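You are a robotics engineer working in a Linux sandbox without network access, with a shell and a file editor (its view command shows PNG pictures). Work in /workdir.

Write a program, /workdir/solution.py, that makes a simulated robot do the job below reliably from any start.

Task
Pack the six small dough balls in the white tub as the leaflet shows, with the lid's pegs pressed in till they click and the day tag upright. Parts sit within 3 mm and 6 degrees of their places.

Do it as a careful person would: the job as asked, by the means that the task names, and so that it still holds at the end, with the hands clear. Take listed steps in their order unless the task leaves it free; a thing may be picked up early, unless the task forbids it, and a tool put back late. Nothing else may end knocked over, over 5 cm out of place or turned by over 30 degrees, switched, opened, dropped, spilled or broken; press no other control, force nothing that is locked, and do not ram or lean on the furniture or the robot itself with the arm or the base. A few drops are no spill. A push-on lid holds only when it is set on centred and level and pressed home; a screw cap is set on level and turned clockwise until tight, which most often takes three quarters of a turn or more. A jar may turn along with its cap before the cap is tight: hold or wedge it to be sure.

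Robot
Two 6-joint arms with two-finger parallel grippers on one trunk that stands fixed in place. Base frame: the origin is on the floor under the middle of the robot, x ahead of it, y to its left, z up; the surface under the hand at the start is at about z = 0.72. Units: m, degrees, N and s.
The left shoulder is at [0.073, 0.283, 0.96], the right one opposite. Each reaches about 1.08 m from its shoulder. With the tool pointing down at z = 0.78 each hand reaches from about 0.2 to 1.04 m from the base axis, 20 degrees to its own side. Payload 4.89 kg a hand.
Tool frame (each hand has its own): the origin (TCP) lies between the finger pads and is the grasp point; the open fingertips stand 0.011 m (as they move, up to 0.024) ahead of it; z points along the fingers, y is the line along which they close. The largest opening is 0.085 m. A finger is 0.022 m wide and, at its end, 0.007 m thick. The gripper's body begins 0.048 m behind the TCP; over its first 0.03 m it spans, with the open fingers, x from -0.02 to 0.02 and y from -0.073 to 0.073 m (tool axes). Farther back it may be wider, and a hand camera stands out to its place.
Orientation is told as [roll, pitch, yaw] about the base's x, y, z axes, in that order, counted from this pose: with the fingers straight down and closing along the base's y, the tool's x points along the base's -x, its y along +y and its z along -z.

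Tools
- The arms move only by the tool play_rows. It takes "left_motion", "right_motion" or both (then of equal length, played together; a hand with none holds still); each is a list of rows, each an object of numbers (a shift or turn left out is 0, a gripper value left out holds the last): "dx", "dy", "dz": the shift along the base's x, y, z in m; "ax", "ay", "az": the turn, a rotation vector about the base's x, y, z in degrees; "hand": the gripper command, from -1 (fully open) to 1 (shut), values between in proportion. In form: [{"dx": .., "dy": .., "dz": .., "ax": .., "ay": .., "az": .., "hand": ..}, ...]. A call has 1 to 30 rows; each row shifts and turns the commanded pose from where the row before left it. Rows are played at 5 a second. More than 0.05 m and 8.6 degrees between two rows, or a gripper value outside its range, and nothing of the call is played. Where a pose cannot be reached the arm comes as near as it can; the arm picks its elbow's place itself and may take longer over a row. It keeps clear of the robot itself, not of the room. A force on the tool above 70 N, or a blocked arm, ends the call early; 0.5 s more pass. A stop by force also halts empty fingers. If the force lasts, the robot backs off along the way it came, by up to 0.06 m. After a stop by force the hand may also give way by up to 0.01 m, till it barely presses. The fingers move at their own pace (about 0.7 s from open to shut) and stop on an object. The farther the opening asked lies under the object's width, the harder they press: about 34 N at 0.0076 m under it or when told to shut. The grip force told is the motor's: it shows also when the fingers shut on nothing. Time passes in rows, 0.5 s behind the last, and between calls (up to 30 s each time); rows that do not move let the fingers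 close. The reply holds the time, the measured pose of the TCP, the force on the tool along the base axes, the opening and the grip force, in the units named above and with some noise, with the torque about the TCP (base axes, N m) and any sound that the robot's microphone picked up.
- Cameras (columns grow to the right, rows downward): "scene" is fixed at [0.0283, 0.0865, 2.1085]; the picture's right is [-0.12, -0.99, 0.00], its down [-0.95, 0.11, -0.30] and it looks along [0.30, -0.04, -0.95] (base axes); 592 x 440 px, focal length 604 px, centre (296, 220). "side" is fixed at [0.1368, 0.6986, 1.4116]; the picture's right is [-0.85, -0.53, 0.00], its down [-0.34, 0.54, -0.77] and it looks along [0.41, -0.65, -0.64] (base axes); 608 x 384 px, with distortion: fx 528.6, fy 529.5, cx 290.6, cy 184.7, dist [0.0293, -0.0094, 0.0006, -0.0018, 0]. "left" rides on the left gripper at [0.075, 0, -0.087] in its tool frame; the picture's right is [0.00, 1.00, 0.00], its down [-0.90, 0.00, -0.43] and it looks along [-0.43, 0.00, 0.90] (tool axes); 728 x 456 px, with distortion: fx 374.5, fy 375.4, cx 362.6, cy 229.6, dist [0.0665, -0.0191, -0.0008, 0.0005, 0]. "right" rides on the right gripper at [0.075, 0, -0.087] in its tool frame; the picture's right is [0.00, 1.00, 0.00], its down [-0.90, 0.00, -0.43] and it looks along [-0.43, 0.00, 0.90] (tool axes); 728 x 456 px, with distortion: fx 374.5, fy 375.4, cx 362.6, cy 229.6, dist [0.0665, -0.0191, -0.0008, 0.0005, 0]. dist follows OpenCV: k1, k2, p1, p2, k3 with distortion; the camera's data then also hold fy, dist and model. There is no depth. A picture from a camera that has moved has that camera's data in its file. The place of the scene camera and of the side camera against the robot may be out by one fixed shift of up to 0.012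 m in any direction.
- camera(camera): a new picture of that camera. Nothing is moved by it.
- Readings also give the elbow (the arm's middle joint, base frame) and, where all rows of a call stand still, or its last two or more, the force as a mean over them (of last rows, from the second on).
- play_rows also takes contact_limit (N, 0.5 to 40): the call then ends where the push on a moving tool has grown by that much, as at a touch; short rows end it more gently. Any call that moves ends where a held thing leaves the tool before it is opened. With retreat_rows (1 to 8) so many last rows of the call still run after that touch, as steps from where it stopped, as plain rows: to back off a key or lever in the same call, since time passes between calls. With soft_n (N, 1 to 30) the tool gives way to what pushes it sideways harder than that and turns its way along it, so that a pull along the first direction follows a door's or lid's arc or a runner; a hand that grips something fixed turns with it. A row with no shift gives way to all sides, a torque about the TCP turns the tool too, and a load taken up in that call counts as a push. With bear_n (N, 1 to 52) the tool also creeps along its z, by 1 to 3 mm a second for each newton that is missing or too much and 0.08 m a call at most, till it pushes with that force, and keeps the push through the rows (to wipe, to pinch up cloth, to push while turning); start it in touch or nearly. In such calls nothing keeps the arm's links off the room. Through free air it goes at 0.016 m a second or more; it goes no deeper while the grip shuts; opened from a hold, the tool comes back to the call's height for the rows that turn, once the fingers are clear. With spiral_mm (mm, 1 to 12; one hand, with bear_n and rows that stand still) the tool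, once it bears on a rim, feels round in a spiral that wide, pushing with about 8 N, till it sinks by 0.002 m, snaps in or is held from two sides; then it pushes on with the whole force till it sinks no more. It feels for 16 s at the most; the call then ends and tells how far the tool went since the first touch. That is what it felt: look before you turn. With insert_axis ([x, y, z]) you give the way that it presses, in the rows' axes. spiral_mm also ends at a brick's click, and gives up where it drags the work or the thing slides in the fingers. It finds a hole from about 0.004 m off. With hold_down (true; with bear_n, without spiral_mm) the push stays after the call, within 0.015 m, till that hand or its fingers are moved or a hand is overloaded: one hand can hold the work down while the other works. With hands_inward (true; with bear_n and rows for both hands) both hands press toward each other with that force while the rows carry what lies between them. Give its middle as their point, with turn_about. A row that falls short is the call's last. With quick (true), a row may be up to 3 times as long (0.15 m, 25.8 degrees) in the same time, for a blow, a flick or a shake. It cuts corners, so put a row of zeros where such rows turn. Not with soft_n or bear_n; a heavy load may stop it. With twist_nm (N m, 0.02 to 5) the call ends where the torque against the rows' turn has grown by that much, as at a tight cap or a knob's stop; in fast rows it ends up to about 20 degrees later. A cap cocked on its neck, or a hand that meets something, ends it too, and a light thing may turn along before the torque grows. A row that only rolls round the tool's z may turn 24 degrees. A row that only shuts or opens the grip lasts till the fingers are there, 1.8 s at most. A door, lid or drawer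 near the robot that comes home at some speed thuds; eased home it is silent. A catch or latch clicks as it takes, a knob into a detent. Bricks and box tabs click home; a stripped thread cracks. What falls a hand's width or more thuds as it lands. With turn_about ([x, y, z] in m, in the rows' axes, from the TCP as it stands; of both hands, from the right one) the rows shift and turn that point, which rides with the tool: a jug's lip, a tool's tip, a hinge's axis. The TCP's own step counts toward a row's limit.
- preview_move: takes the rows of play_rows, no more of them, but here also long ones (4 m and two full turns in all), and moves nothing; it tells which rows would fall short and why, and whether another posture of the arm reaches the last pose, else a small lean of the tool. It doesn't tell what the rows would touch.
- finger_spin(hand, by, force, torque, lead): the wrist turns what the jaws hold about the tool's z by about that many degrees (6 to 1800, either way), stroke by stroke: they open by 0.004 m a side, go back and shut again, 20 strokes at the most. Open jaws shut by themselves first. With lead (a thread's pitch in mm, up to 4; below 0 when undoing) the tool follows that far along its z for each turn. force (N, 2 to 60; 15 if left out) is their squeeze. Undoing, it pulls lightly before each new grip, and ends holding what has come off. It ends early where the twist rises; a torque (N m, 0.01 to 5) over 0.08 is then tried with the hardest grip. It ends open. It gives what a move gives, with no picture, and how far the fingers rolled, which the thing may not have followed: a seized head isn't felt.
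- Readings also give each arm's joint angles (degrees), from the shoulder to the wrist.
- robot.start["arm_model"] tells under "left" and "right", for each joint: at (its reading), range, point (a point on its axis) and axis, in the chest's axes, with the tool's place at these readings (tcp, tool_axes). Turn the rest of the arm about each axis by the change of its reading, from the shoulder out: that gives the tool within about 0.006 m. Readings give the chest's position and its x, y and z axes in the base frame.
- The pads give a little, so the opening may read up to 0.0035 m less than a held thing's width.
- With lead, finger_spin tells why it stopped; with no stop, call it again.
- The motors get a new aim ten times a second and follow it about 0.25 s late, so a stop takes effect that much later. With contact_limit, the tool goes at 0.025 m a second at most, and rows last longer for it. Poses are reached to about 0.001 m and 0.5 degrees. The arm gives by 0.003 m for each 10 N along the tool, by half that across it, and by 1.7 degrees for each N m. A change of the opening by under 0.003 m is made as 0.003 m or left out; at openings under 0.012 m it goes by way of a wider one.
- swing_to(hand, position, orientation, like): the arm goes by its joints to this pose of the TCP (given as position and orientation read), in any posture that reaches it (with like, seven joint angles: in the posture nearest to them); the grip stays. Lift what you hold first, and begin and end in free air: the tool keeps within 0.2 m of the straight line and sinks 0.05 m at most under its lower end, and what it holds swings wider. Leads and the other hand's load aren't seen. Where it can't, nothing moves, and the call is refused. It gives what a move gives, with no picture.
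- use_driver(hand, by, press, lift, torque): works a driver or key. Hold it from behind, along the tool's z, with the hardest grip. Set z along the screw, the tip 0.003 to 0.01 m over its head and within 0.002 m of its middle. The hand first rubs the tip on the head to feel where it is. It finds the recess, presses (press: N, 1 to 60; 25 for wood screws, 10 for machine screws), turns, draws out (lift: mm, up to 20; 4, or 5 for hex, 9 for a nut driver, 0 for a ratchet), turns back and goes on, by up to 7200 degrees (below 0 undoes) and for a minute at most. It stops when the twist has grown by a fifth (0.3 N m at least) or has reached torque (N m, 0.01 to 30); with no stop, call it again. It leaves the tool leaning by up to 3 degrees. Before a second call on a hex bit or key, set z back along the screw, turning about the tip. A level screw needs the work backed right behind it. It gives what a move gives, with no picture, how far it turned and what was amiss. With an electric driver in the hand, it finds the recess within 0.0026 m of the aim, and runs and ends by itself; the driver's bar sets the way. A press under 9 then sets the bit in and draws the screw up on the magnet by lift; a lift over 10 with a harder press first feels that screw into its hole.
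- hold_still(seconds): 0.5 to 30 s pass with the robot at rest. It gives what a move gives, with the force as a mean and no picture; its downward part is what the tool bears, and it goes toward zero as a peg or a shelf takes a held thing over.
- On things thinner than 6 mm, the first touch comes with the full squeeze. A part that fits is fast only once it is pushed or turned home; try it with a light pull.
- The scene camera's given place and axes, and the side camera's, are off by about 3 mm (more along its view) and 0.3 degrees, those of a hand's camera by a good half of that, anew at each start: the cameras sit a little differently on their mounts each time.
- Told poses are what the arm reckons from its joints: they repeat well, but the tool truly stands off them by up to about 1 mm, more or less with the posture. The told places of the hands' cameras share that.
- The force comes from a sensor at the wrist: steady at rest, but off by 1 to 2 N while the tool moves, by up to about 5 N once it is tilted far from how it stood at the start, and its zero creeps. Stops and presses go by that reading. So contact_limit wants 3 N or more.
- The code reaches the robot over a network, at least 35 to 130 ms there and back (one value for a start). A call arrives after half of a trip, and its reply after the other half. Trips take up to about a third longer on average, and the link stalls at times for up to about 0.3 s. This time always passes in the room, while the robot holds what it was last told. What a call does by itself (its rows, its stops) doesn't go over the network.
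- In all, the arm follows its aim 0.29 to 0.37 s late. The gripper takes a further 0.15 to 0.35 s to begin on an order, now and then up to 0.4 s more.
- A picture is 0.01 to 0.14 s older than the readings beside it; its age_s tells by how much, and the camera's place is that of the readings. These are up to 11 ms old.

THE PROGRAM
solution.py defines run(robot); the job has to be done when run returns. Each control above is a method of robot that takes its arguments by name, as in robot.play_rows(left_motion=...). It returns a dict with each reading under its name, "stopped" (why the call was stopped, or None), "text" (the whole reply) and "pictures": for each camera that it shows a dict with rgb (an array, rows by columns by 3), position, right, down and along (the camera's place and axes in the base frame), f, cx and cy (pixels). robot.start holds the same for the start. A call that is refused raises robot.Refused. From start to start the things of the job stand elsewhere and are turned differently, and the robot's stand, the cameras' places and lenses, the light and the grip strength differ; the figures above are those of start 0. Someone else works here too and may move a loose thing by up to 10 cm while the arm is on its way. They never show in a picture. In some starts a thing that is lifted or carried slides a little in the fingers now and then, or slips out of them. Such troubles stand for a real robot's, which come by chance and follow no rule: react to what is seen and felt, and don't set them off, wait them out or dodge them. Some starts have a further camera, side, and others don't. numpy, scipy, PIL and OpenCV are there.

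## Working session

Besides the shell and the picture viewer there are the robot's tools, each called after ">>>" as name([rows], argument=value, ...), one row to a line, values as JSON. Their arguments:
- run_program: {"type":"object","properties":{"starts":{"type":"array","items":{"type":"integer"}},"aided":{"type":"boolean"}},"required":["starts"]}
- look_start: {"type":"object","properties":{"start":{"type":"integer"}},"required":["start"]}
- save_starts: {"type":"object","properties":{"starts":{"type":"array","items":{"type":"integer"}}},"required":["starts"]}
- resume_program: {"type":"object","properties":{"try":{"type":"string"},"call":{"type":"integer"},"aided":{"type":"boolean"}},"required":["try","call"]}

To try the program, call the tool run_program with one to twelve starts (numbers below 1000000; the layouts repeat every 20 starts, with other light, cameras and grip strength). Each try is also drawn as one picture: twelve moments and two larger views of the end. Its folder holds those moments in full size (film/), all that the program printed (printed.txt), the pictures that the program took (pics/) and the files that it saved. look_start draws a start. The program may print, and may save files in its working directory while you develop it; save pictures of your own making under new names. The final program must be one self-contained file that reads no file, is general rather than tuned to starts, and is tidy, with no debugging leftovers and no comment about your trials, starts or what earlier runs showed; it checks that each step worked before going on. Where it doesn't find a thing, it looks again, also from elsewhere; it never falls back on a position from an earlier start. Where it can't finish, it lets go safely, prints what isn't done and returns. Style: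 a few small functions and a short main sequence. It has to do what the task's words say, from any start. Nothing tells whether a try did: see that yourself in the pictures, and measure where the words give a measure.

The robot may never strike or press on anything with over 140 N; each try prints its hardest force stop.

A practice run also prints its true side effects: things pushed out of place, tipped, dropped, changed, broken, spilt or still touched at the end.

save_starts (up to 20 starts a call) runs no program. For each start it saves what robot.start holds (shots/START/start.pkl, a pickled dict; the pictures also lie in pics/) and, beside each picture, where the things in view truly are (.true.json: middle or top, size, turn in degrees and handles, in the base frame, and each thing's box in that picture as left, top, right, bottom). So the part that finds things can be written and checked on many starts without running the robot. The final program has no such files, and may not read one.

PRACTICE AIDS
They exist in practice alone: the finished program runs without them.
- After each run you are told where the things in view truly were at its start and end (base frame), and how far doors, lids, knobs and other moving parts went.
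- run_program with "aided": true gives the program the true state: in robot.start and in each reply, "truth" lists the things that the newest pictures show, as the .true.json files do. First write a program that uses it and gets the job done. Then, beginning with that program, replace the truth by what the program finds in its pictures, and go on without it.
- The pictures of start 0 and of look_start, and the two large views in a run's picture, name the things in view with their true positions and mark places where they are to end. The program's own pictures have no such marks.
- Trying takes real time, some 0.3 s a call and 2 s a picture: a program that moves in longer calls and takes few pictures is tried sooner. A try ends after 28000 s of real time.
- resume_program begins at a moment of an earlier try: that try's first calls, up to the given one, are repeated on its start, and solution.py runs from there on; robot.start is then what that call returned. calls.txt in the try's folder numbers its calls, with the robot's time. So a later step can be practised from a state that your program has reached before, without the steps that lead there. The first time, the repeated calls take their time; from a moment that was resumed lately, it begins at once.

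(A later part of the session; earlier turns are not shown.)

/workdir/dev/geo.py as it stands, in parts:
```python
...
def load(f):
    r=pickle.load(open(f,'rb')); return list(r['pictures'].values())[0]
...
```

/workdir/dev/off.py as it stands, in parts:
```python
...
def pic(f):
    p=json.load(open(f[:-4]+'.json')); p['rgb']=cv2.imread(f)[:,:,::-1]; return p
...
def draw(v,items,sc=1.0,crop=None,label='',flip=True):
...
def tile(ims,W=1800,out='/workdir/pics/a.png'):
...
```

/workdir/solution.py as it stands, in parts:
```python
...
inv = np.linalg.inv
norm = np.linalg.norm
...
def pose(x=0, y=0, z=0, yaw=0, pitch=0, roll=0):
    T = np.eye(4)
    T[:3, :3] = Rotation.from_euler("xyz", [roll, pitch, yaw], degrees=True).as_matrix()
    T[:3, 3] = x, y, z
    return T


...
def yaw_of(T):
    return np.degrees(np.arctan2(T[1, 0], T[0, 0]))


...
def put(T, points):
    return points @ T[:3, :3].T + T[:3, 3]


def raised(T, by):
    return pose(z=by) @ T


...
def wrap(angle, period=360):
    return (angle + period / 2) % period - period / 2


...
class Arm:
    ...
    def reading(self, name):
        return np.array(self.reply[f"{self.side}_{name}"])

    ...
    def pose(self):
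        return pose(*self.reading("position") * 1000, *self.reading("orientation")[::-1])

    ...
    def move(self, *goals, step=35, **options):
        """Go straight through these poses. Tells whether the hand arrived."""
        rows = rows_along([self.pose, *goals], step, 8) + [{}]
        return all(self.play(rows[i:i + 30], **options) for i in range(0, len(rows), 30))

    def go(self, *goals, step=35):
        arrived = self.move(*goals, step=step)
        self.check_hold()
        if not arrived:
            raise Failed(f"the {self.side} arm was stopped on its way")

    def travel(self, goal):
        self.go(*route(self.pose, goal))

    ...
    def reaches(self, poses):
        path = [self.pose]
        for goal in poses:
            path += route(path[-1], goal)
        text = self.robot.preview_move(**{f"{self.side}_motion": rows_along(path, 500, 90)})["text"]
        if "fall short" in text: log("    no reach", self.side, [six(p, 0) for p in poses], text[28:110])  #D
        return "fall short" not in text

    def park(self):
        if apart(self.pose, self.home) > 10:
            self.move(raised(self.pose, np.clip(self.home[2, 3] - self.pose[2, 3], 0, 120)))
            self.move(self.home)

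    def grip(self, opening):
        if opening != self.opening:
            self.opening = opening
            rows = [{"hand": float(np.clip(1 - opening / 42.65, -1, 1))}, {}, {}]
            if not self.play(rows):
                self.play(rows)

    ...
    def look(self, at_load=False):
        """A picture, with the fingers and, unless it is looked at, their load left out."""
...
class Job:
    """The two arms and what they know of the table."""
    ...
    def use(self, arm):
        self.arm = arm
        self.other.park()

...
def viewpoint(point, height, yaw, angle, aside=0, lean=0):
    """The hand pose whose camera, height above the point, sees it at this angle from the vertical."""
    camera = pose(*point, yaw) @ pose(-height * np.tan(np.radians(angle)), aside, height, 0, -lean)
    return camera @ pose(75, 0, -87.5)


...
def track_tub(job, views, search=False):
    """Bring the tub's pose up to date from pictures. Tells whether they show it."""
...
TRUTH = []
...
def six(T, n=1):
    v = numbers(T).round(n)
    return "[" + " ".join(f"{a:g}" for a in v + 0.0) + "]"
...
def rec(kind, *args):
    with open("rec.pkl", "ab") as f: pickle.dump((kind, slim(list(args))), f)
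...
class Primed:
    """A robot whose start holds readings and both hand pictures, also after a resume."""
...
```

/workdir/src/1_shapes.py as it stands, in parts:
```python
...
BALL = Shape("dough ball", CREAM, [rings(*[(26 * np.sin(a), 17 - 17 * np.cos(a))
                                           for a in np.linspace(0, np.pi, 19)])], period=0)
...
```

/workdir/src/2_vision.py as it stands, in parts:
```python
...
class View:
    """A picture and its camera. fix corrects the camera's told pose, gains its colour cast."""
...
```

```bash
cd /workdir; cat > dev/probe3.py <<'EOF'
def run(robot):
    job = Job(Primed(robot))
    R, L = job.arms
    L.fix, L.gains = pose(-0.06, 0.07, -3.44, -0.16, 0.01, 0.24), np.array([1.11, 1.07, 1])
    job.tub = pose(450, -130.5, 720, -84.4)
    job.use(L)
    rnd = np.random.default_rng(1)
    cells = [np.array((x, y)) for x in (72, 0, -72) for y in (37, -37)]
    def balls(): return [(np.array(t["centre"]) * 1000, t["tilt"]) for t in TRUTH if "dough ball" in t["name"]]
    def squeeze(o):
        while True:
            L.grip(o)
            if L.reading("grip_force") > 1.0 or o < 30: return o
            o -= 3
    def tublook():
        L.travel(viewpoint(put(job.tub, np.array([0, 0, 52])), 240, 0, 23)); L.grip(85)
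        v = L.look(); track_tub(job, [v]); return v
    def down(P, n=3):
        L.move(P, step=1.6, contact_limit=n); return (L.pose - P)[2, 3]
    homes = [(402.3, 114.4), (324.7, 95.2), (383.1, 192.1), (461, 212), (305.3, 173.6)]
    tublook(); others = [c for c, _ in balls() if norm(c[:2] - job.tub[:2, 3]) < 150]
    for trial in range(20):
        home = homes[trial % len(homes)]
        L.travel(viewpoint((*home, 740), 200, 0, 15)); L.grip(66); L.look()
        c, tilt = min(balls(), key=lambda b: norm(b[0][:2] - home))
        if norm(c[:2] - home) > 40: print("no ball at", home); continue
        L.travel(pose(*c[:2], 790)); L.go(pose(*c[:2], 757.5), step=10); squeeze(46.5)
        p = put(job.tub, np.array([rnd.uniform(-105, 75), rnd.uniform(-60, 60), 0]))
        L.move(pose(*c[:2], 826), pose(*p[:2], 826, rnd.uniform(-45, 45))); L.grip(60)
        text = f"{trial} drop {put(inv(job.tub), p)[:2].round()}"
        for attempt in range(4):
            tublook()
            near = [b for b in balls() if norm(b[0][:2] - job.tub[:2, 3]) < 170 and all(norm(b[0][:2] - o[:2]) > 20 for o in others)]
            if not near: text += " LOST"; break
            c, tilt = near[0]; q = put(inv(job.tub), c); cell = min(cells, key=lambda k: norm(k - q[:2])); d = q[:2] - cell
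            text += f"\n    off {d.round()} z {q[2]:.0f} tilt {tilt} cell {cell}"
            if abs(q[0]) > 111 or abs(q[1]) > 76 or q[2] > 42:
                yaw = 0 if abs(q[1]) < 76 else 90
                H = job.tub @ pose(*q[:2], max(q[2] - 2, 39 if abs(q[0]) < 111 and abs(q[1]) < 76 else 0) + 19, yaw); L.grip(62)
                if abs(wrap(yaw_of(H))) > 100: H = H @ pose(yaw=180)
                L.travel(raised(H, 40)); text += f" plain left {down(H):.0f}"
            else:
                ways = sorted((45, 135), key=lambda a: abs(put(inv(pose(yaw=a)), np.r_[d, 0])[1]))
                yaw = ways[attempt % 2]; e = put(inv(pose(yaw=yaw)), np.r_[d, 0])
                H = job.tub @ pose(*cell, 0, yaw) @ pose(np.clip(e[0], -1, 1), np.clip(e[1], -1, 1))
                L.grip(56); L.travel(raised(H, 60 + 20)); L.go(raised(H, 50 + 20), step=8)
                a = down(raised(H, 33 + 20)); f = L.reading("force")
                L.grip(63); b = down(raised(H, 18.5 + 19))
                text += f" e {e[:2].round()} left {a:.0f} {f} {b:.0f} {L.reading('force')}"
            o = squeeze(46.5); text += f" shut {o} {L.gap:.1f}/{L.reading('grip_force')}"
            L.move(raised(L.pose, 30), step=6); text += f" F {L.reading('force')}"; L.move(raised(L.pose, 840 - L.pose[2, 3]), step=15)
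            if L.reading("grip_force") > 0.6:
                L.move(pose(*home, 840, yaw_of(L.pose))); L.move(pose(*home, 785, yaw_of(L.pose))); down(pose(*home, 750, yaw_of(L.pose)))
                text += " OUT" + ("" if L.reading("grip_force") > 0.6 else " (dropped)")
                L.grip(70); L.move(raised(L.pose, 50)); break
        else:
            text += " STUCK"; others.append(c)
        print(text)
    L.park()
EOF
cat src/[1-5]*.py dev/probe3.py > solution.py
```

```text
(no output)
```

>>> resume_program(try="011_start9", call=272, aided=true)

```text
start 9: the program ran to its end; ended at 1291 s after 466 calls; force stops 0; side effects: none; picture: runs/015_start9/film.png
truly, at the start (base frame, m): white dough tub middle [0.446, -0.13, 0.746], turned -86.0 degrees; long divider middle [0.317, -0.134, 0.743], turned -86.0 degrees; short divider middle [0.281, -0.136, 0.743], turned -86.0 degrees; short divider middle [0.245, -0.139, 0.743], turned -86.0 degrees; small dough ball middle [0.305, 0.174, 0.741], turned 104.0 degrees; small dough ball middle [0.325, 0.096, 0.741], turned 154.0 degrees; small dough ball middle [0.383, 0.193, 0.741], turned -156.0 degrees; small dough ball middle [0.402, 0.115, 0.741], turned -106.0 degrees; small dough ball middle [0.461, 0.212, 0.741], turned -56.0 degrees; small dough ball middle [0.48, 0.134, 0.741], turned -6.0 degrees; blue tub lid middle [0.447, -0.386, 0.736], turned -2.0 degrees; yellow day tag middle [0.238, -0.379, 0.748], turned -96.0 degrees; red locking peg middle [0.248, -0.282, 0.741], turned 84.0 degrees; red locking peg middle [0.243, -0.325, 0.741], turned 84.0 degrees; oiled steel tray middle [0.393, 0.154, 0.724], turned -76.0 degrees; leaflet middle [0.731, -0.13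, 0.841], turned -85.0 degrees
truly, at the end (base frame, m): white dough tub middle [0.44, -0.133, 0.746], turned -85.0 degrees; long divider middle [0.45, -0.133, 0.741], turned -85.0 degrees; short divider middle [0.452, -0.169, 0.741], turned -175.0 degrees; short divider middle [0.445, -0.096, 0.741], turned -175.0 degrees; small dough ball middle [0.399, -0.081, 0.774], turned -159.0 degrees; small dough ball middle [0.422, -0.206, 0.741], turned 127.0 degrees; small dough ball middle [0.402, -0.066, 0.741], turned -143.0 degrees; small dough ball middle [0.413, -0.135, 0.741], turned 126.0 degrees; small dough ball middle [0.481, -0.058, 0.741], turned 95.0 degrees; small dough ball middle [0.495, -0.202, 0.741], turned -23.0 degrees; blue tub lid middle [0.447, -0.386, 0.736], turned -2.0 degrees; yellow day tag middle [0.238, -0.379, 0.748], turned -96.0 degrees; red locking peg middle [0.248, -0.282, 0.741], turned 84.0 degrees; red locking peg middle [0.243, -0.325, 0.741], turned 84.0 degrees; red seal ring middle [0.495, 0.575, 0.724], turned 90.0 degrees; brown takeaway box left lid wing middle [0.378, -0.632, 0.721], turned to 0.0 degrees (shut 90.0, open 0.0)
truly, parts that move: brown takeaway box left lid wing turns from 90 (shut) to 0 (open) degrees: 0 at the start, 0 to 0 on the way, 0 at the end; brown takeaway box lid turns from 90 (shut) to 0 (open) degrees: 0 at the start, 0 to 0 on the way, 0 at the end; brown takeaway box lid flap turns from 90 (shut) to 0 (open) degrees: 0 at the start, 0 to 0 on the way, 0 at the end; brown takeaway box back wall turns from 90 (shut) to 0 (open) degrees: -0 at the start, -0 to -0 on the way, -0 at the end; brown takeaway box left back ear turns from 90 (shut) to 0 (open) degrees: 0 at the start, 0 to 0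 on the way, 0 at the end
op [ 44. -11.]
    off [-29.  26.] z 55 tilt 0 cell [ 72 -37] plain left 1 shut 46.5 45.2/4.2 F [ 0.1  0.6 -0.6] OUT
3 drop [-100.   30.]
    off [10. 10.] z 24 tilt 144 cell [-72  37] e [14. -0.] left -1 [0.4 0.4 0.4] 14 [-0.2  0.   0.5] shut 40.5 39.7/1.3 F [-0.2  0.   0. ]
    off [ 7. 10.] z 24 tilt 144 cell [-72  37] e [  2. -12.] left 7 [-0.9  0.2  0.4] 23 [-1.4  0.2  0.4] shut 28.5 28.7/0.0 F [-0.6  0.4 -0.2]
    off [ 3. -1.] z 21 tilt 180 cell [-72  37] e [-2. -1.] left -0 [-0.1  0.1  0.7] 14 [ 0.   0.3 -0.1] shut 40.5 32.5/4.5 F [-0.3  0.1 -0.2]
    off [ 2. -2.] z 21 tilt 180 cell [-72  37] e [-0. -3.] left 1 [0.2 0.9 0.3] 16 [-0.1  0.4  0.1] shut 28.5 28.1/0.3 F [-0.4  0.3  0.1] STUCK
4 drop [-46.  35.]
    off [29. -3.] z 55 tilt 2 cell [-72  37] plain left -2 shut 46.5 45.5/3.8 F [ 0.2  0.4 -1.1] OUT
5 drop [-23. -44.]
    off [  9. -12.] z 24 tilt 144 cell [  0 -37] e [-15.   2.] left 7 [ 0.1  0.6 -0.7] 23 [ 2.1 -0.5 -0.3] shut 28.5 28.4/1.3 F [ 0.1 -0.6 -0.1]
    off [10. -4.] z 24 tilt 145 cell [  0 -37] e [  4. -10.] left 1 [-0.1 -0.8  0.5] 15 [ 1.6  0.4 -0.6] shut 37.5 36.5/1.3 F [ 0.4 -0.4 -0.8]
    off [-1. -1.] z 21 tilt 180 cell [  0 -37] e [-2.  0.] left -0 [ 0.1 -0.2  0.8] 15 [ 2.2 -0.7 -1. ] shut 40.5 40.9/4.3 F [-0.5 -0.2 -0.4]
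    off [-2. -0.] z 21 tilt 180 cell [  0 -37] e [2. 2.] left -0 [0.3 0.4 0.7] 14 [ 1.  -0.3  0.1] shut 40.5 39.1/2.7 F [ 0.  -0.2 -0.2] STUCK
no ball at (324.7, 95.2)
7 drop [-68. -29.]
    off [7. 9.] z 21 tilt 0 cell [-72 -37] e [11.  1.] left 1 [0.4 0.1 0.4] 15 [ 0.5 -1.2 -1.2] shut 28.5 28.1/0.6 F [0.4 0.6 0.2]
    off [7. 9.] z 21 tilt 0 cell [-72 -37] e [  1. -12.] left 1 [ 0.1 -0.6  0.8] 15 [ 0.5 -0.8  0.3] shut 28.5 27.3/0.5 F [-0.1  0.4 -0.2]
    off [-1.  2.] z 21 tilt 0 cell [-72 -37] e [ 2. -1.] left 0 [ 0.1 -0.1  0.7] 14 [ 0.8 -0.8 -0.8] shut 34.5 32.8/1.4 F [ 0.1 -0.5  0.1]
    off [-1.  2.] z 21 tilt 0 cell [-72 -37] e [1. 2.] left -0 [ 0.3 -0.2  0.5] 14 [-0.6 -1.2  0.6] shut 28.5 28.4/1.0 F [-0.1  0.2 -0.4] STUCK
no ball at (461, 212)
9 drop [-55.  -2.]
    off [15. 31.] z 54 tilt 20 cell [-72 -37] plain left -1 shut 37.5 39.7/7.2 F [-0.1  0.  -1. ] OUT
no ball at (402.3, 114.4)
no ball at (324.7, 95.2)
no ball at (383.1, 192.1)
no ball at (461, 212)
14 drop [68. 27.]
    off [-13. -15.] z 50 tilt 35 cell [72 37] plain left 0 shut 43.5 42.3/3.7 F [ 0.1  0.  -0.6] OUT
no ball at (402.3, 114.4)
no ball at (324.7, 95.2)
no ball at (383.1, 192.1)
no ball at (461, 212)
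19 drop [-55. -41.] LOST
```

```bash
cd /workdir; python - <<'EOF'
s=open('dev/probe3.py').read()
a=s.index("    homes = ")
s=s[:a]+'''    tublook(); others = [c for c, _ in balls() if norm(c[:2] - job.tub[:2, 3]) < 150]
    L.travel(pose(402.3, 114.4, 790)); L.grip(66); L.go(pose(402.3, 114.4, 757.5), step=10); squeeze(46.5); L.move(raised(L.pose, 70))
    for trial in range(14):
        cell = cells[rnd.integers(1, 6)]; a = rnd.uniform(0, 6.28); r = rnd.uniform(8, 30)
        p = put(job.tub, np.r_[cell + r * np.array([np.cos(a), np.sin(a)]), 0])
        L.move(pose(*p[:2], 826, rnd.uniform(-45, 45))); L.grip(60)
        text = f"{trial}:"
        for attempt in range(4):
            tublook()
            near = [b for b in balls() if norm(b[0][:2] - job.tub[:2, 3]) < 250 and b[0][1] < 60 and all(norm(b[0][:2] - o[:2]) > 20 for o in others)]
            c, tilt = near[0]; q = put(inv(job.tub), c); cell = min(cells, key=lambda k: norm(k - q[:2])); d = q[:2] - cell
            text += f" | {d.round(1)} z{q[2]:.0f} t{min(tilt, 180 - tilt)}"
            inside = abs(q[0]) < 111 and abs(q[1]) < 76
            if not inside or q[2] > 42 or norm(d) < 2.2:
                if inside and q[2] < 42: H = job.tub @ pose(*cell, 37.5, 45); L.grip(55)
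                else: H = job.tub @ pose(*q[:2], max(q[2] - 2, 39 * inside) + 19, 0 if abs(q[1]) > 76 else 90); L.grip(62)
                if abs(wrap(yaw_of(H))) > 100: H = H @ pose(yaw=180)
                L.travel(raised(H, 40)); L.go(raised(H, 20)); text += f" grip left {down(H):.0f} {squeeze(46.5)}"
                L.move(raised(L.pose, 20), step=6); L.move(raised(L.pose, 826 - L.pose[2, 3]), step=15)
                if L.reading("grip_force") > 0.6: break
                continue
            for yaw in sorted((45, 135), key=lambda a: -abs(put(inv(pose(yaw=a)), np.r_[d, 0])[1])):
                H = job.tub @ pose(*cell, 52, yaw)
                L.grip(56); L.go(raised(H, 24)); text += f" [{down(H):.0f}"
                L.grip(40); text += f" {L.reading('grip_force')} {L.reading('force')[2]}]"
                L.grip(54); L.go(raised(H, 24), step=10)
        else:
            print(text, "STUCK"); break
        print(text)
    L.park()
'''
open('dev/probe4.py','w').write(s)
EOF
cat src/[1-5]*.py dev/probe4.py > solution.py
```

```text
(no output)
```

>>> resume_program(try="011_start9", call=272, aided=true)

```text
start 9: the program ran to its end; ended at 1080 s after 305 calls; force stops 0; side effects: db ball3 broken; picture: runs/016_start9/film.png
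truly, at the start (base frame, m): white dough tub middle [0.446, -0.13, 0.746], turned -86.0 degrees; long divider middle [0.317, -0.134, 0.743], turned -86.0 degrees; short divider middle [0.281, -0.136, 0.743], turned -86.0 degrees; short divider middle [0.245, -0.139, 0.743], turned -86.0 degrees; small dough ball middle [0.305, 0.174, 0.741], turned 104.0 degrees; small dough ball middle [0.325, 0.096, 0.741], turned 154.0 degrees; small dough ball middle [0.383, 0.193, 0.741], turned -156.0 degrees; small dough ball middle [0.402, 0.115, 0.741], turned -106.0 degrees; small dough ball middle [0.461, 0.212, 0.741], turned -56.0 degrees; small dough ball middle [0.48, 0.134, 0.741], turned -6.0 degrees; blue tub lid middle [0.447, -0.386, 0.736], turned -2.0 degrees; yellow day tag middle [0.238, -0.379, 0.748], turned -96.0 degrees; red locking peg middle [0.248, -0.282, 0.741], turned 84.0 degrees; red locking peg middle [0.243, -0.325, 0.741], turned 84.0 degrees; oiled steel tray middle [0.393, 0.154, 0.724], turned -76.0 degrees; leaflet middle [0.731, -0.13, 0.841], turned -85.0 degrees
truly, at the end (base frame, m): white dough tub middle [0.441, -0.131, 0.746], turned -84.0 degrees; long divider middle [0.45, -0.13, 0.741], turned -84.0 degrees; short divider middle [0.454, -0.166, 0.741], turned -174.0 degrees; short divider middle [0.447, -0.094, 0.741], turned -174.0 degrees; small dough ball middle [0.305, 0.174, 0.741], turned 104.0 degrees; small dough ball middle [0.325, 0.096, 0.741], turned 154.0 degrees; small dough ball middle [0.383, 0.193, 0.741], turned -156.0 degrees; small dough ball middle [0.423, -0.208, 0.74], turned -60.0 degrees; small dough ball middle [0.461, 0.212, 0.741], turned -56.0 degrees; small dough ball middle [0.495, -0.198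, 0.741], turned -22.0 degrees; blue tub lid middle [0.447, -0.386, 0.736], turned -2.0 degrees; yellow day tag middle [0.238, -0.379, 0.748], turned -96.0 degrees; red locking peg middle [0.248, -0.282, 0.741], turned 84.0 degrees; red locking peg middle [0.243, -0.325, 0.741], turned 84.0 degrees; red seal ring middle [0.495, 0.575, 0.724], turned 90.0 degrees; brown takeaway box left lid wing middle [0.378, -0.632, 0.721], turned to 0.0 degrees (shut 90.0, open 0.0)
truly, parts that move: brown takeaway box left lid wing turns from 90 (shut) to 0 (open) degrees: 0 at the start, 0 to 0 on the way, 0 at the end; brown takeaway box lid turns from 90 (shut) to 0 (open) degrees: 0 at the start, 0 to 0 on the way, 0 at the end; brown takeaway box lid flap turns from 90 (shut) to 0 (open) degrees: 0 at the start, 0 to 0 on the way, 0 at the end; brown takeaway box back wall turns from 90 (shut) to 0 (open) degrees: -0 at the start, -0 to -0 on the way, -0 at the end
0: | [ 8.5 -4.8] z21 t0 [0 0.6 2.9] [-0 0.5 1.7] | [ 1.6 -1. ] z21 t0 grip left -0 46.5
1: | [-1.  11.1] z21 t0 [0 0.4 2.2] [1 0.3 1.8] | [0.3 4.2] z21 t0 [0 0.2 2.1] [0 0.1 0.9] | [-1.   0.9] z21 t0 grip left 0 46.5
2: | [6.3 1.8] z21 t0 [1 0.2 1.0] [0 0.4 0.8] | [2.3 1.1] z21 t0 [0 0.1 1.3] [0 0.5 1.2] | [0.1 0.1] z21 t0 grip left 0 46.5
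3: | [12.7 -2.4] z29 t80 [1 2.7 0.7] [-0 1.5 0.1] | [ 3.9 -1.5] z29 t80 [-0 1.4 0.7] [0 1.6 0.2] | [ 1.8 -0.2] z29 t80 grip left -0 40.5
4: | [ 5.2 10.5] z20 t2 [1 1.9 3.3] [4 0.1 0.2] | [-2.8  1.1] z20 t2 [1 0.1 0.3] [8 0.1 -0.2] | [ 0.  -1.4] z20 t2 grip left 1 43.5
5: | [3.8 7. ] z20 t2 [0 0.5 0.8] [0 1.2 2.6] | [0.1 1.4] z20 t2 grip left 0 46.5
6: | [10.3 10.9] z27 t42 [0 0.5 3.1] [8 0.0 0.5] | [4.6 4.6] z20 t2 [0 0.6 2.4] [-0 0.1 0.4] | [2.4 2.4] z20 t2 [1 0.2 1.0] [-0 0.2 0.5] | [2.3 2.7] z20 t2 [9 0.1 0.3] [0 0.0 0.7] STUCK
```

```bash
cd /workdir; ls runs/016_start9/pics/*_left.png | wc -l; python - <<'EOF'
import cv2,glob,numpy as np,os
fs=sorted(glob.glob('/workdir/runs/016_start9/pics/*_left.png'),key=lambda f:int(os.path.basename(f).split('_')[0]))
fs=[f for f in fs if int(os.path.basename(f).split('_')[0])>276]
ims=[]
for f in fs[7:19]:
    im=cv2.imread(f)[::-1,::-1][110:370,190:540]; im=np.ascontiguousarray(cv2.resize(im,None,fx=1.25,fy=1.25)); cv2.putText(im,os.path.basename(f),(4,14),0,.5,(0,0,255),1); ims.append(im)
cv2.imwrite('pics/a.png',np.vstack([np.hstack(ims[i:i+4]) for i in (0,4,8)]))
EOF
```

```text
23
```

View /workdir/pics/a.png

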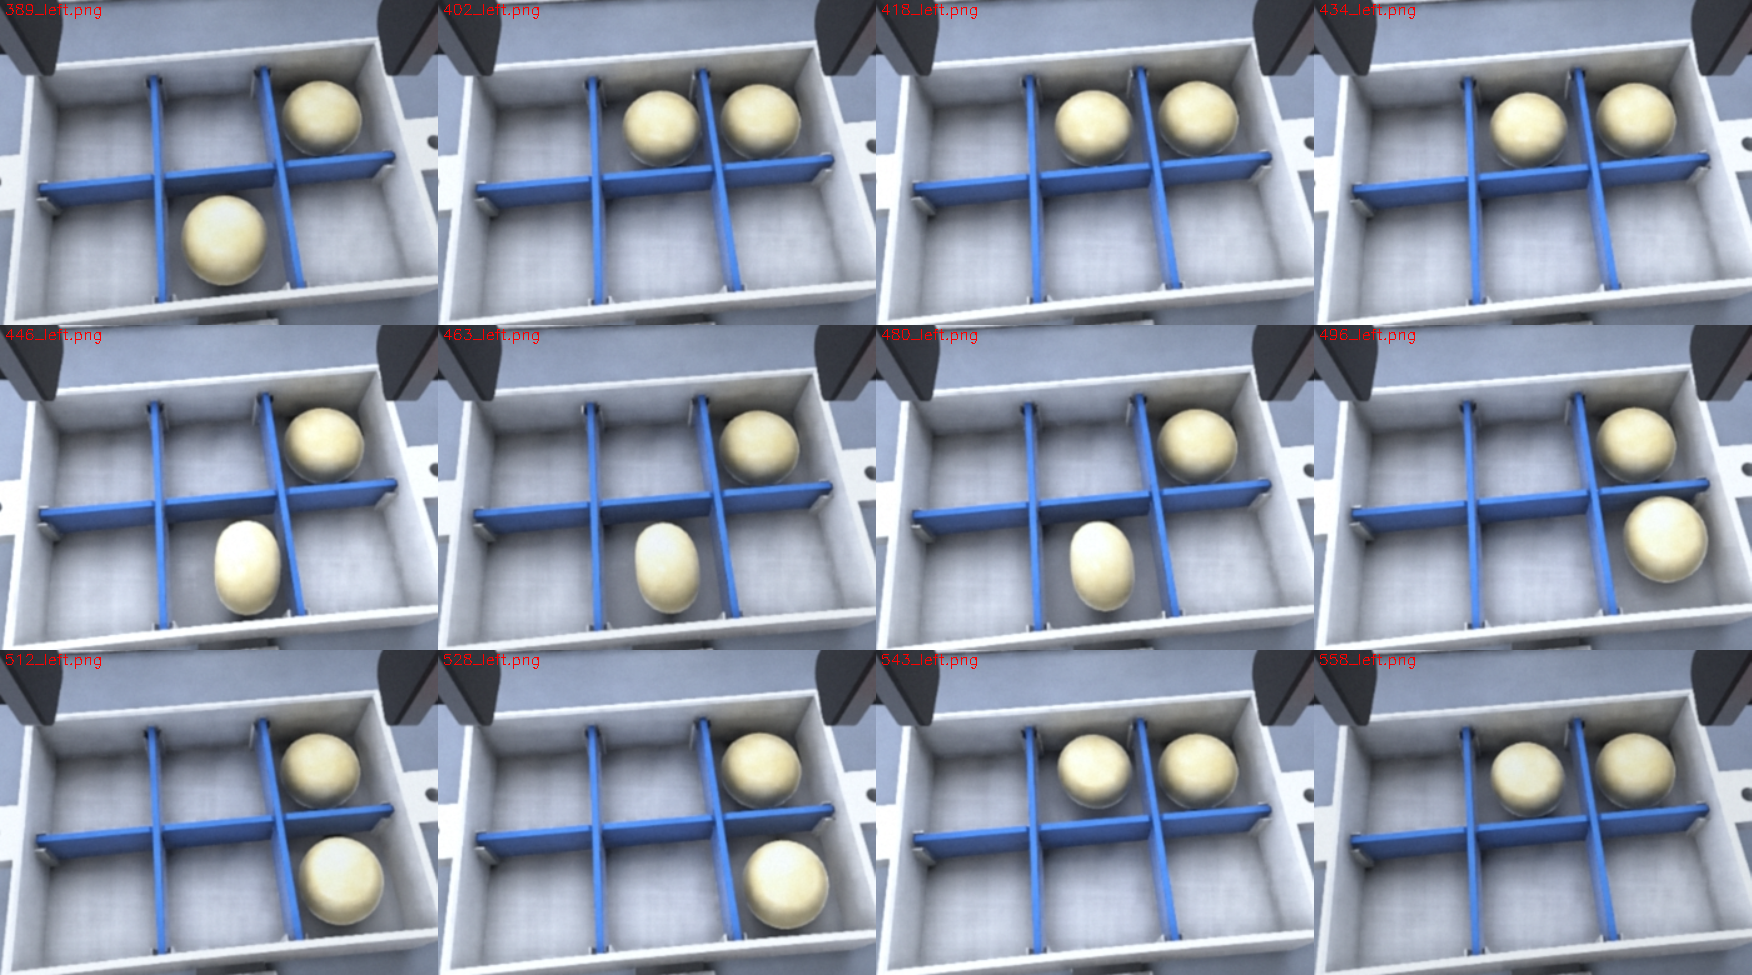

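```bash
cd /workdir; python - <<'EOF'
import cv2,glob,numpy as np,os
def files(run): return sorted(glob.glob(f'/workdir/runs/{run}/pics/*_left.png'),key=lambda f:int(os.path.basename(f).split('_')[0]))
ims=[]
for f in files('013_start9')[-3:]:
    im=cv2.imread(f)[::-1,::-1][110:370,190:540]; ims.append(cv2.resize(im,None,fx=1.25,fy=1.25))
for n,(x,y) in (('418',(380,212)),('434',(385,212)),('446',(388,305)),('480',(370,305)),('496',(470,282))):
    im=cv2.imread(f'runs/016_start9/pics/{n}_left.png')[::-1,::-1][y-54:y+54,x-54:x+54]; ims.append(cv2.resize(im,(325,325),interpolation=cv2.INTER_CUBIC))
a=np.hstack(ims[:3]); b=np.hstack(ims[3:])
cv2.imwrite('pics/a.png',np.vstack([np.pad(a,((0,0),(0,b.shape[1]-a.shape[1]),(0,0))),b]))
EOF
```

```text
(no output)
```

View /workdir/pics/a.png

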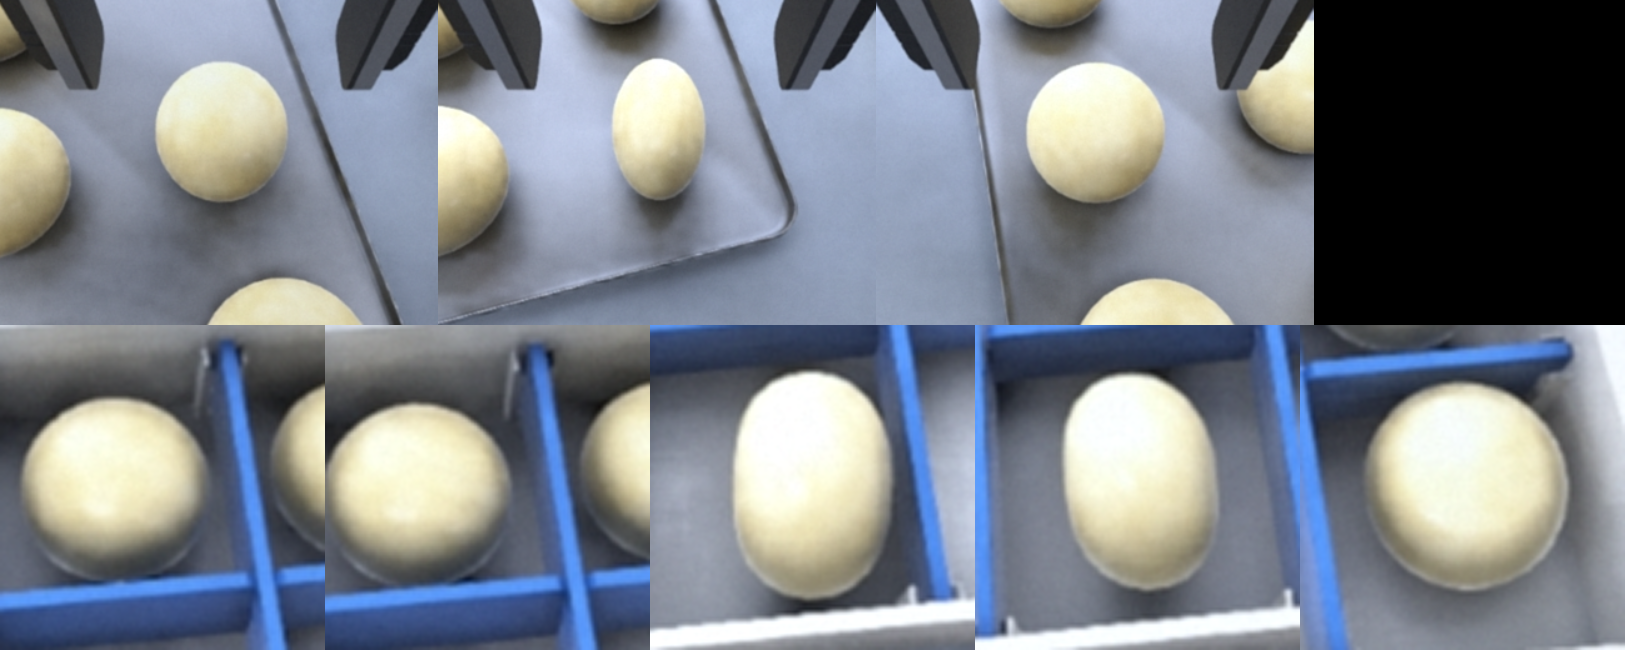

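```bash
cd /workdir; cat > dev/probe5.py <<'EOF'
def run(robot):
    job = Job(Primed(robot))
    R, L = job.arms
    L.fix, L.gains = pose(-0.06, 0.07, -3.44, -0.16, 0.01, 0.24), np.array([1.11, 1.07, 1])
    R.fix, R.gains = pose(-0.07, 0.02, 2.23, 0.03, 0.22, 0.2), np.array([1.09, 1.06, 1])
    job.tub = pose(450, -130.5, 720, -84.4)
    job.use(L)
    L.travel(pose(402.3, 114.4, 790)); L.grip(66); L.go(pose(402.3, 114.4, 757.5), step=10); L.grip(46.5); L.move(raised(L.pose, 70))
    def side(arm, point, d, lean=65, angle=85):
        return pose(*point, -90 * arm.sign) @ pose(pitch=-angle) @ pose(z=d) @ pose(pitch=angle - lean) @ pose(75, 0, -87.5)
    for x in (400, 480, 560, 700):
        for y in (-130, 0, 60):
            print(x, y, R.reaches([side(R, (x, y, 880), 220)]), end="; ")
    L.go(pose(480, 0, 900, 90))
    P = side(R, (480, 0, 883), 170); print(six(P), R.reaches([P])); R.grip(85)
    R.travel(P); v = R.look(); rec("profile", [v], L.pose)
    L.go(pose(480, 0, 900, 0)); v = R.look(); rec("profile", [v], L.pose)
    R.go(R.home)
    L.go(pose(402.3, 114.4, 800)); L.move(pose(402.3, 114.4, 757.5), step=3, contact_limit=3); L.grip(66); L.park()
    R.go(pose(480, 0, 900, 0))
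    for x in (400, 480, 560, 700):
        for y in (-130, 0, 60):
            print(x, y, L.reaches([side(L, (x, y, 880), 220)]), end="; ")
    L.travel(side(L, (480, 0, 883), 220)); v = L.look(); rec("profile", [v], R.pose)
    L.go(L.home); R.park()
EOF
cat src/[1-5]*.py dev/probe5.py > solution.py
```

```text
(no output)
```

>>> resume_program(try="011_start9", call=272, aided=true)

```text
start 9: the program crashed; ended at 482 s after 21 calls; force stops 0; side effects: none; picture: runs/017_start9/film.png
truly, at the start (base frame, m): white dough tub middle [0.446, -0.13, 0.746], turned -86.0 degrees; long divider middle [0.317, -0.134, 0.743], turned -86.0 degrees; short divider middle [0.281, -0.136, 0.743], turned -86.0 degrees; short divider middle [0.245, -0.139, 0.743], turned -86.0 degrees; small dough ball middle [0.305, 0.174, 0.741], turned 104.0 degrees; small dough ball middle [0.325, 0.096, 0.741], turned 154.0 degrees; small dough ball middle [0.383, 0.193, 0.741], turned -156.0 degrees; small dough ball middle [0.402, 0.115, 0.741], turned -106.0 degrees; small dough ball middle [0.461, 0.212, 0.741], turned -56.0 degrees; small dough ball middle [0.48, 0.134, 0.741], turned -6.0 degrees; blue tub lid middle [0.447, -0.386, 0.736], turned -2.0 degrees; yellow day tag middle [0.238, -0.379, 0.748], turned -96.0 degrees; red locking peg middle [0.248, -0.282, 0.741], turned 84.0 degrees; red locking peg middle [0.243, -0.325, 0.741], turned 84.0 degrees; oiled steel tray middle [0.393, 0.154, 0.724], turned -76.0 degrees; leaflet middle [0.731, -0.13, 0.841], turned -85.0 degrees
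truly, at the end (base frame, m): white dough tub middle [0.441, -0.131, 0.746], turned -85.0 degrees; long divider middle [0.45, -0.13, 0.741], turned -84.0 degrees; short divider middle [0.453, -0.165, 0.741], turned -175.0 degrees; short divider middle [0.447, -0.094, 0.741], turned -175.0 degrees; small dough ball middle [0.305, 0.174, 0.741], turned 104.0 degrees; small dough ball middle [0.325, 0.096, 0.741], turned 154.0 degrees; small dough ball middle [0.383, 0.193, 0.741], turned -156.0 degrees; small dough ball middle [0.493, 0.01, 0.74], turned 141.0 degrees; small dough ball middle [0.461, 0.212, 0.741], turned -56.0 degrees; small dough ball middle [0.495, -0.198, 0.741], turned -22.0 degrees; blue tub lid middle [0.447, -0.386, 0.736], turned -2.0 degrees; yellow day tag middle [0.238, -0.379, 0.748], turned -96.0 degrees; red locking peg middle [0.248, -0.282, 0.741], turned 84.0 degrees; red locking peg middle [0.243, -0.325, 0.741], turned 84.0 degrees; oiled steel tray middle [0.393, 0.154, 0.724], turned -76.0 degrees; divider rack middle [0.281, -0.136, 0.729], turned -86.0 degrees
truly, parts that move: brown takeaway box left lid wing turns from 90 (shut) to 0 (open) degrees: 0 at the start, 0 to 0 on the way, 0 at the end; brown takeaway box lid turns from 90 (shut) to 0 (open) degrees: 0 at the start, 0 to 0 on the way, 0 at the end; brown takeaway box lid flap turns from 90 (shut) to 0 (open) degrees: 0 at the start, 0 to 0 on the way, 0 at the end; brown takeaway box back wall turns from 90 (shut) to 0 (open) degrees: -0 at the start, -0 to -0 on the way, -0 at the end; brown takeaway box left back ear turns from 90 (shut) to 0 (open) degrees: 0 at the start, 0 to 0 on the way, 0 at the end
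400 -130 True; 400 0 True; 400 60 True; 480 -130 True; 480 0 True; 480 60 True; 560 -130 True; 560 0 True; 560 60 True; 700 -130 True; 700 0 True; 700 60 True; Traceback (most recent call last):
  File "<frozen runpy>", line 203, in _run_module_as_main
  File "<frozen runpy>", line 88, in _run_code
  File "solution.py", line 1206, in run
    L.go(pose(480, 0, 900, 90))
    ~~~~^^^^^^^^^^^^^^^^^^^^^^^
  File "solution.py", line 518, in go
    raise Failed(f"the {self.side} arm was stopped on its way")
<run_path>.Failed: the left arm was stopped on its way
```

```bash
cd /workdir; cat runs/017_start9/log.txt; grep -h "left the tool" -B3 runs/0*/log.txt | cut -c1-190 | head -60
```

```text
    ! left row 8 (left hand): the held thing left the tool; the comman ['heard: thud'] [452.8 40.9 874.5 58.3 0.1 0] [ 0.5 -0.2 -0.1] 47.6
  options left 6 [(136, [-45, 22, 17, 0, 0, -90]), (151, [-45, 22, 17, 180, 0, 90]), (166, [90, 22, 17, 0, 0, -90])]
  last look [-0.   -0.08  0.    0.    0.    0.  ] 0.56 True | true-seen [ 0.3 -0.2 -1.1] yaw -0 tilt 98
    felt [ 354.8  123.2  748.8 -169.7   -1.     2.8] [-0.3 -0.2  0.2] [0.3 0.1 0.1]
    ! left stopped in row 1 (left hand): the held thing left the tool; the commanded pose is now the measured one [] [ 354.7  123.2  748.5 -169.7   -1.     2.7] [ 0.4  0.  -0.1] 0.0
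--
    ! left stopped in row 9 (left hand): the force on the tool changed by as much as was asked; the commanded pose now lies on the row's line, as far along as the tool got [] [ 485.1 -163.5 
    felt [ 485.1 -163.5  795.     4.5   20.    -0. ] [-0.3  0.1 36.1] [0.5 0.6 2.4]
FAILED it doesn't go in [ 485. -164.  795.    4.   20.   -0.] 772.5
    ! left stopped in row 8 (left hand): the held thing left the tool; the commanded pose is now the measured one [] [ 345.1 -133.3  858.    -0.2   -2.7    1.7] [-0.6  0.2  0.4] 0.0
--
  last look [0 -0.7 0 0 0 0] 0.36 0.96 | true-seen [0.1 0.6 0. ] tilt 0
    felt [264.6 -10.6 763.5 93.9 -0.3 -0.2] [ 0.5  0.  -0.2] [ 1.   0.1 -0.4]
  gripped 4.0 35.0 [ 1.5  0.2 -0.3]
    ! right row 4 (right hand): the held thing left the tool; the comma [] [264.4 -10.9 783.8 93.9 -0.3 -0.2] [ 0.9  0.4 -0.8] 0.0
--
  tub [ 192.47 -247.39   -4.37] 0.1
  tub [-486.51 -190.94   -4.42] 0.11
FAILED the tub is not to be seen [303 370 973 0 0 0] 648.6
    ! right row 21 (right hand): the held thing left the tool; the comm [] [604.5 -18.9 821.3 4.3 0.3 -6.9] [-0.4  0.1  0.3] 0.0
--
  last look [-0.1 0.3 0 0 0 0] 0.48 0.77 | true-seen [0.  0.6 0. ] tilt 0
    felt [383.2 192.5 756.4 -9.2 0.1 0] [ 0.2  0.1 -0.4] [0.2 0.3 0.8]
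  gripped 43.5 7.0 [-0.6 -0.3  3.5]
    ! left row 9 (left hand): the held thing left the tool; the comman [] [416.1 -30.5 903.7 -31.4 0 0.2] [ 0.2 -0.5 -0.3] 46.1
--
  options left 24 8[0 0 34 45 0 0] 9[0 0 34 45 0 0]
  last look [-0.3 0.2 0 0 0 0] 0.33 0.63 | true-seen [0.6 0.7 0. ] tilt 0
    felt [305.4 173.2 757.1 -24.4 -0.1 -0.2] [-0.  -0.1  0.3] [-0.2  0.4  0.7]
    ! left row 3 (left hand): the held thing left the tool; the comman [] [305.4 173.1 756.7 -24.4 -0.1 -0.2] [0.1 0.4 0.9] 46.1
--
  options left 24 0[0 0 34 45 0 0] 1[0 0 34 45 0 0]
  last look [-0.1 -0.1 0 0 0 0] 0.91 0.96 | true-seen [0.1 0.6 0. ] tilt 0
    felt [461.2 211.4 757.7 -9.4 -0.3 0.1] [ 0.3 -0.   0.9] [ 0.  -0.3  0. ]
    ! left row 3 (left hand): the held thing left the tool; the comman [] [461 211.7 757 -9.4 0 0] [-0.4  0.2  0.4] 46.1
--
  tub [0.14 0.07 0.02] 0.95
  tub [0.57 1.04 0.33] 0.96
  tub [-0.24  2.96  0.74] 0.95
    ! left row 3 (left hand): the held thing left the tool; the comman [] [401.3 113.8 757.5 0.4 0 -0.1] [ 0.2 -0.1  0.6] 43.5
    ! left row 3 (left hand): the held thing left the tool; the comman [] [324.6 95.8 757.5 0.4 0 0] [-0.2  0.  -0.1] 48.4
    ! left row 3 (left hand): the held thing left the tool; the comman [] [324.7 95.6 757.8 0.4 0 -0.1] [0.2 0.3 0.6] 46.4
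    ! left row 3 (left hand): the held thing left the tool; the comman [] [324.7 95.6 758 0.4 0 -0.1] [ 0.2  0.8 -0.2] 44.1
    ! left row 3 (left hand): the held thing left the tool; the comman [] [324.6 95.6 757.7 0.4 0 -0.1] [-0.7  0.1  1.2] 46.1
    ! left row 3 (left hand): the held thing left the tool; the comman [] [383.1 191.8 757.5 0.3 0 0] [0.2 0.2 0.2] 48.7
    ! left row 3 (left hand): the held thing left the tool; the comman [] [383.1 191.8 757.6 0.3 0 0] [-0.3 -0.1  0.3] 46.1
--
    ! left row 3 (left hand): the held thing left the tool; the comman [] [401.8 114.4 757.5 0.2 0 0.1] [0.7 0.6 1.3] 49.3
--
    ! left row 11 (left hand): the force on the tool changed by as muc [] [402.6 114.5 771.1 50.5 0.1 -0.1] [ 0.2 -0.3  0.1] 46.7
  tub [ 0.44  1.01 -0.13] 0.98
    ! left row 4 (left hand): the force on the tool changed by as much [] [422.3 -205.8 771.9 50.9 -0.2 -0.3] [ 0.5  0.1 -0.4] 62.1
    ! left row 2 (left hand): the held thing left the tool; the comman [] [422.2 -206 773.9 50.7 -0.2 0] [ 0.8 -0.4  1.7] 31.3
--
    ! left row 3 (left hand): the force on the tool changed by as much [] [422.4 -205.6 771.6 -39.4 0 -0.2] [0.5 1.2 0.3] 62.3
  tub [ 0.57 -0.33  0.11] 0.95
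    ! left row 3 (left hand): the force on the tool changed by as much [] [422.1 -206.2 772.3 50.7 0 0.2] [0.3 0.5 0.2] 62.3
    ! left row 3 (left hand): the held thing left the tool; the comman [] [422.5 -207 773.4 50.8 0 0] [0.3 0.2 3.1] 34.8
    ! left row 3 (left hand): the held thing left the tool; the comman [] [422.3 -206.9 785.7 50.7 0 0] [ 0.  -0.3 -0.6] 29.6
--
    ! left row 3 (left hand): the force on the tool changed by as much [] [423.5 -207.4 772.6 -39.5 -0.2 0.1] [-0.4  0.8  0.2] 62.9
```

```bash
cd /workdir; sed -i 's/L.go(pose(402.3, 114.4, 757.5), step=10); L.grip(46.5); L.move(raised(L.pose, 70))/L.go(pose(402.3, 114.4, 753), step=10); L.grip(46.5); print("grip", L.gap, L.reading("grip_force"), L.reading("force")); L.move(raised(L.pose, 70)); print(L.gap, L.reading("grip_force"))/; s/757.5), step=3/753), step=3/' dev/probe5.py; cat src/[1-5]*.py dev/probe5.py > solution.py
```

```text
(no output)
```

>>> resume_program(try="011_start9", call=272)

```text
start 9: the program ran to its end; ended at 532 s after 50 calls; force stops 0; side effects: none; picture: runs/018_start9/film.png
truly, at the start (base frame, m): white dough tub middle [0.446, -0.13, 0.746], turned -86.0 degrees; long divider middle [0.317, -0.134, 0.743], turned -86.0 degrees; short divider middle [0.281, -0.136, 0.743], turned -86.0 degrees; short divider middle [0.245, -0.139, 0.743], turned -86.0 degrees; small dough ball middle [0.305, 0.174, 0.741], turned 104.0 degrees; small dough ball middle [0.325, 0.096, 0.741], turned 154.0 degrees; small dough ball middle [0.383, 0.193, 0.741], turned -156.0 degrees; small dough ball middle [0.402, 0.115, 0.741], turned -106.0 degrees; small dough ball middle [0.461, 0.212, 0.741], turned -56.0 degrees; small dough ball middle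 [0.48, 0.134, 0.741], turned -6.0 degrees; blue tub lid middle [0.447, -0.386, 0.736], turned -2.0 degrees; yellow day tag middle [0.238, -0.379, 0.748], turned -96.0 degrees; red locking peg middle [0.248, -0.282, 0.741], turned 84.0 degrees; red locking peg middle [0.243, -0.325, 0.741], turned 84.0 degrees; oiled steel tray middle [0.393, 0.154, 0.724], turned -76.0 degrees; leaflet middle [0.731, -0.13, 0.841], turned -85.0 degrees
truly, at the end (base frame, m): white dough tub middle [0.441, -0.131, 0.746], turned -85.0 degrees; long divider middle [0.45, -0.129, 0.741], turned -84.0 degrees; short divider middle [0.454, -0.165, 0.741], turned -175.0 degrees; short divider middle [0.447, -0.094, 0.741], turned -175.0 degrees; small dough ball middle [0.305, 0.174, 0.741], turned 104.0 degrees; small dough ball middle [0.325, 0.096, 0.741], turned 154.0 degrees; small dough ball middle [0.383, 0.193, 0.741], turned -156.0 degrees; small dough ball middle [0.403, 0.115, 0.741], turned -105.0 degrees; small dough ball middle [0.461, 0.212, 0.741], turned -56.0 degrees; small dough ball middle [0.495, -0.198, 0.741], turned -22.0 degrees; blue tub lid middle [0.447, -0.386, 0.736], turned -2.0 degrees; yellow day tag middle [0.238, -0.379, 0.748], turned -96.0 degrees; red locking peg middle [0.248, -0.282, 0.741], turned 84.0 degrees; red locking peg middle [0.243, -0.325, 0.741], turned 84.0 degrees; red seal ring middle [0.495, 0.575, 0.724], turned 90.0 degrees; brown takeaway box left lid wing middle [0.378, -0.632, 0.721], turned to 0.0 degrees (shut 90.0, open 0.0)
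truly, parts that move: brown takeaway box left lid wing turns from 90 (shut) to 0 (open) degrees: 0 at the start, 0 to 0 on the way, 0 at the end; brown takeaway box lid turns from 90 (shut) to 0 (open) degrees: 0 at the start, 0 to 0 on the way, 0 at the end; brown takeaway box lid flap turns from 90 (shut) to 0 (open) degrees: 0 at the start, 0 to 0 on the way, 0 at the end; brown takeaway box back wall turns from 90 (shut) to 0 (open) degrees: -0 at the start, -0 to -0 on the way, -0 at the end; brown takeaway box left back ear turns from 90 (shut) to 0 (open) degrees: 0 at the start, 0 to 0 on the way, 0 at the end
grip 45.5 2.6 [0.1 0.1 2.8]
45.5 1.8
400 -130 True; 400 0 True; 400 60 True; 480 -130 True; 480 0 True; 480 60 True; 560 -130 True; 560 0 True; 560 60 True; 700 -130 True; 700 0 True; 700 60 True; [480 -58.4 928.8 90 -65 0] True
400 -130 True; 400 0 True; 400 60 True; 480 -130 True; 480 0 True; 480 60 True; 560 -130 True; 560 0 True; 560 60 True; 700 -130 True; 700 0 True; 700 60 True;
```

```bash
cd /workdir; cat > dev/u3.py <<'EOF'
exec(open('/workdir/dev/off.py').read())
ims=[]
fs=sorted(glob.glob('/workdir/runs/018_start9/pics/*_*.png'))[-3:]
import pickle
recs=[]
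with open('/workdir/runs/018_start9/rec.pkl','rb') as fh:
    while True:
        try: recs.append(pickle.load(fh))
        except EOFError: break
for f,(k,(vs,H)) in zip(fs,recs):
    d=vs[0][1]; v=View(pic(f),np.eye(4),d['meta']['gains']); v.T=d['T']
    T=H@pose(z=-29)
    ims.append(draw(v,[],.8))
    if len(ims)<4: ims.append(draw(v,[(BALL,T)],3,crop=(500,365)))
tile(ims)
EOF
python dev/u3.py
```

```text
(no output)
```

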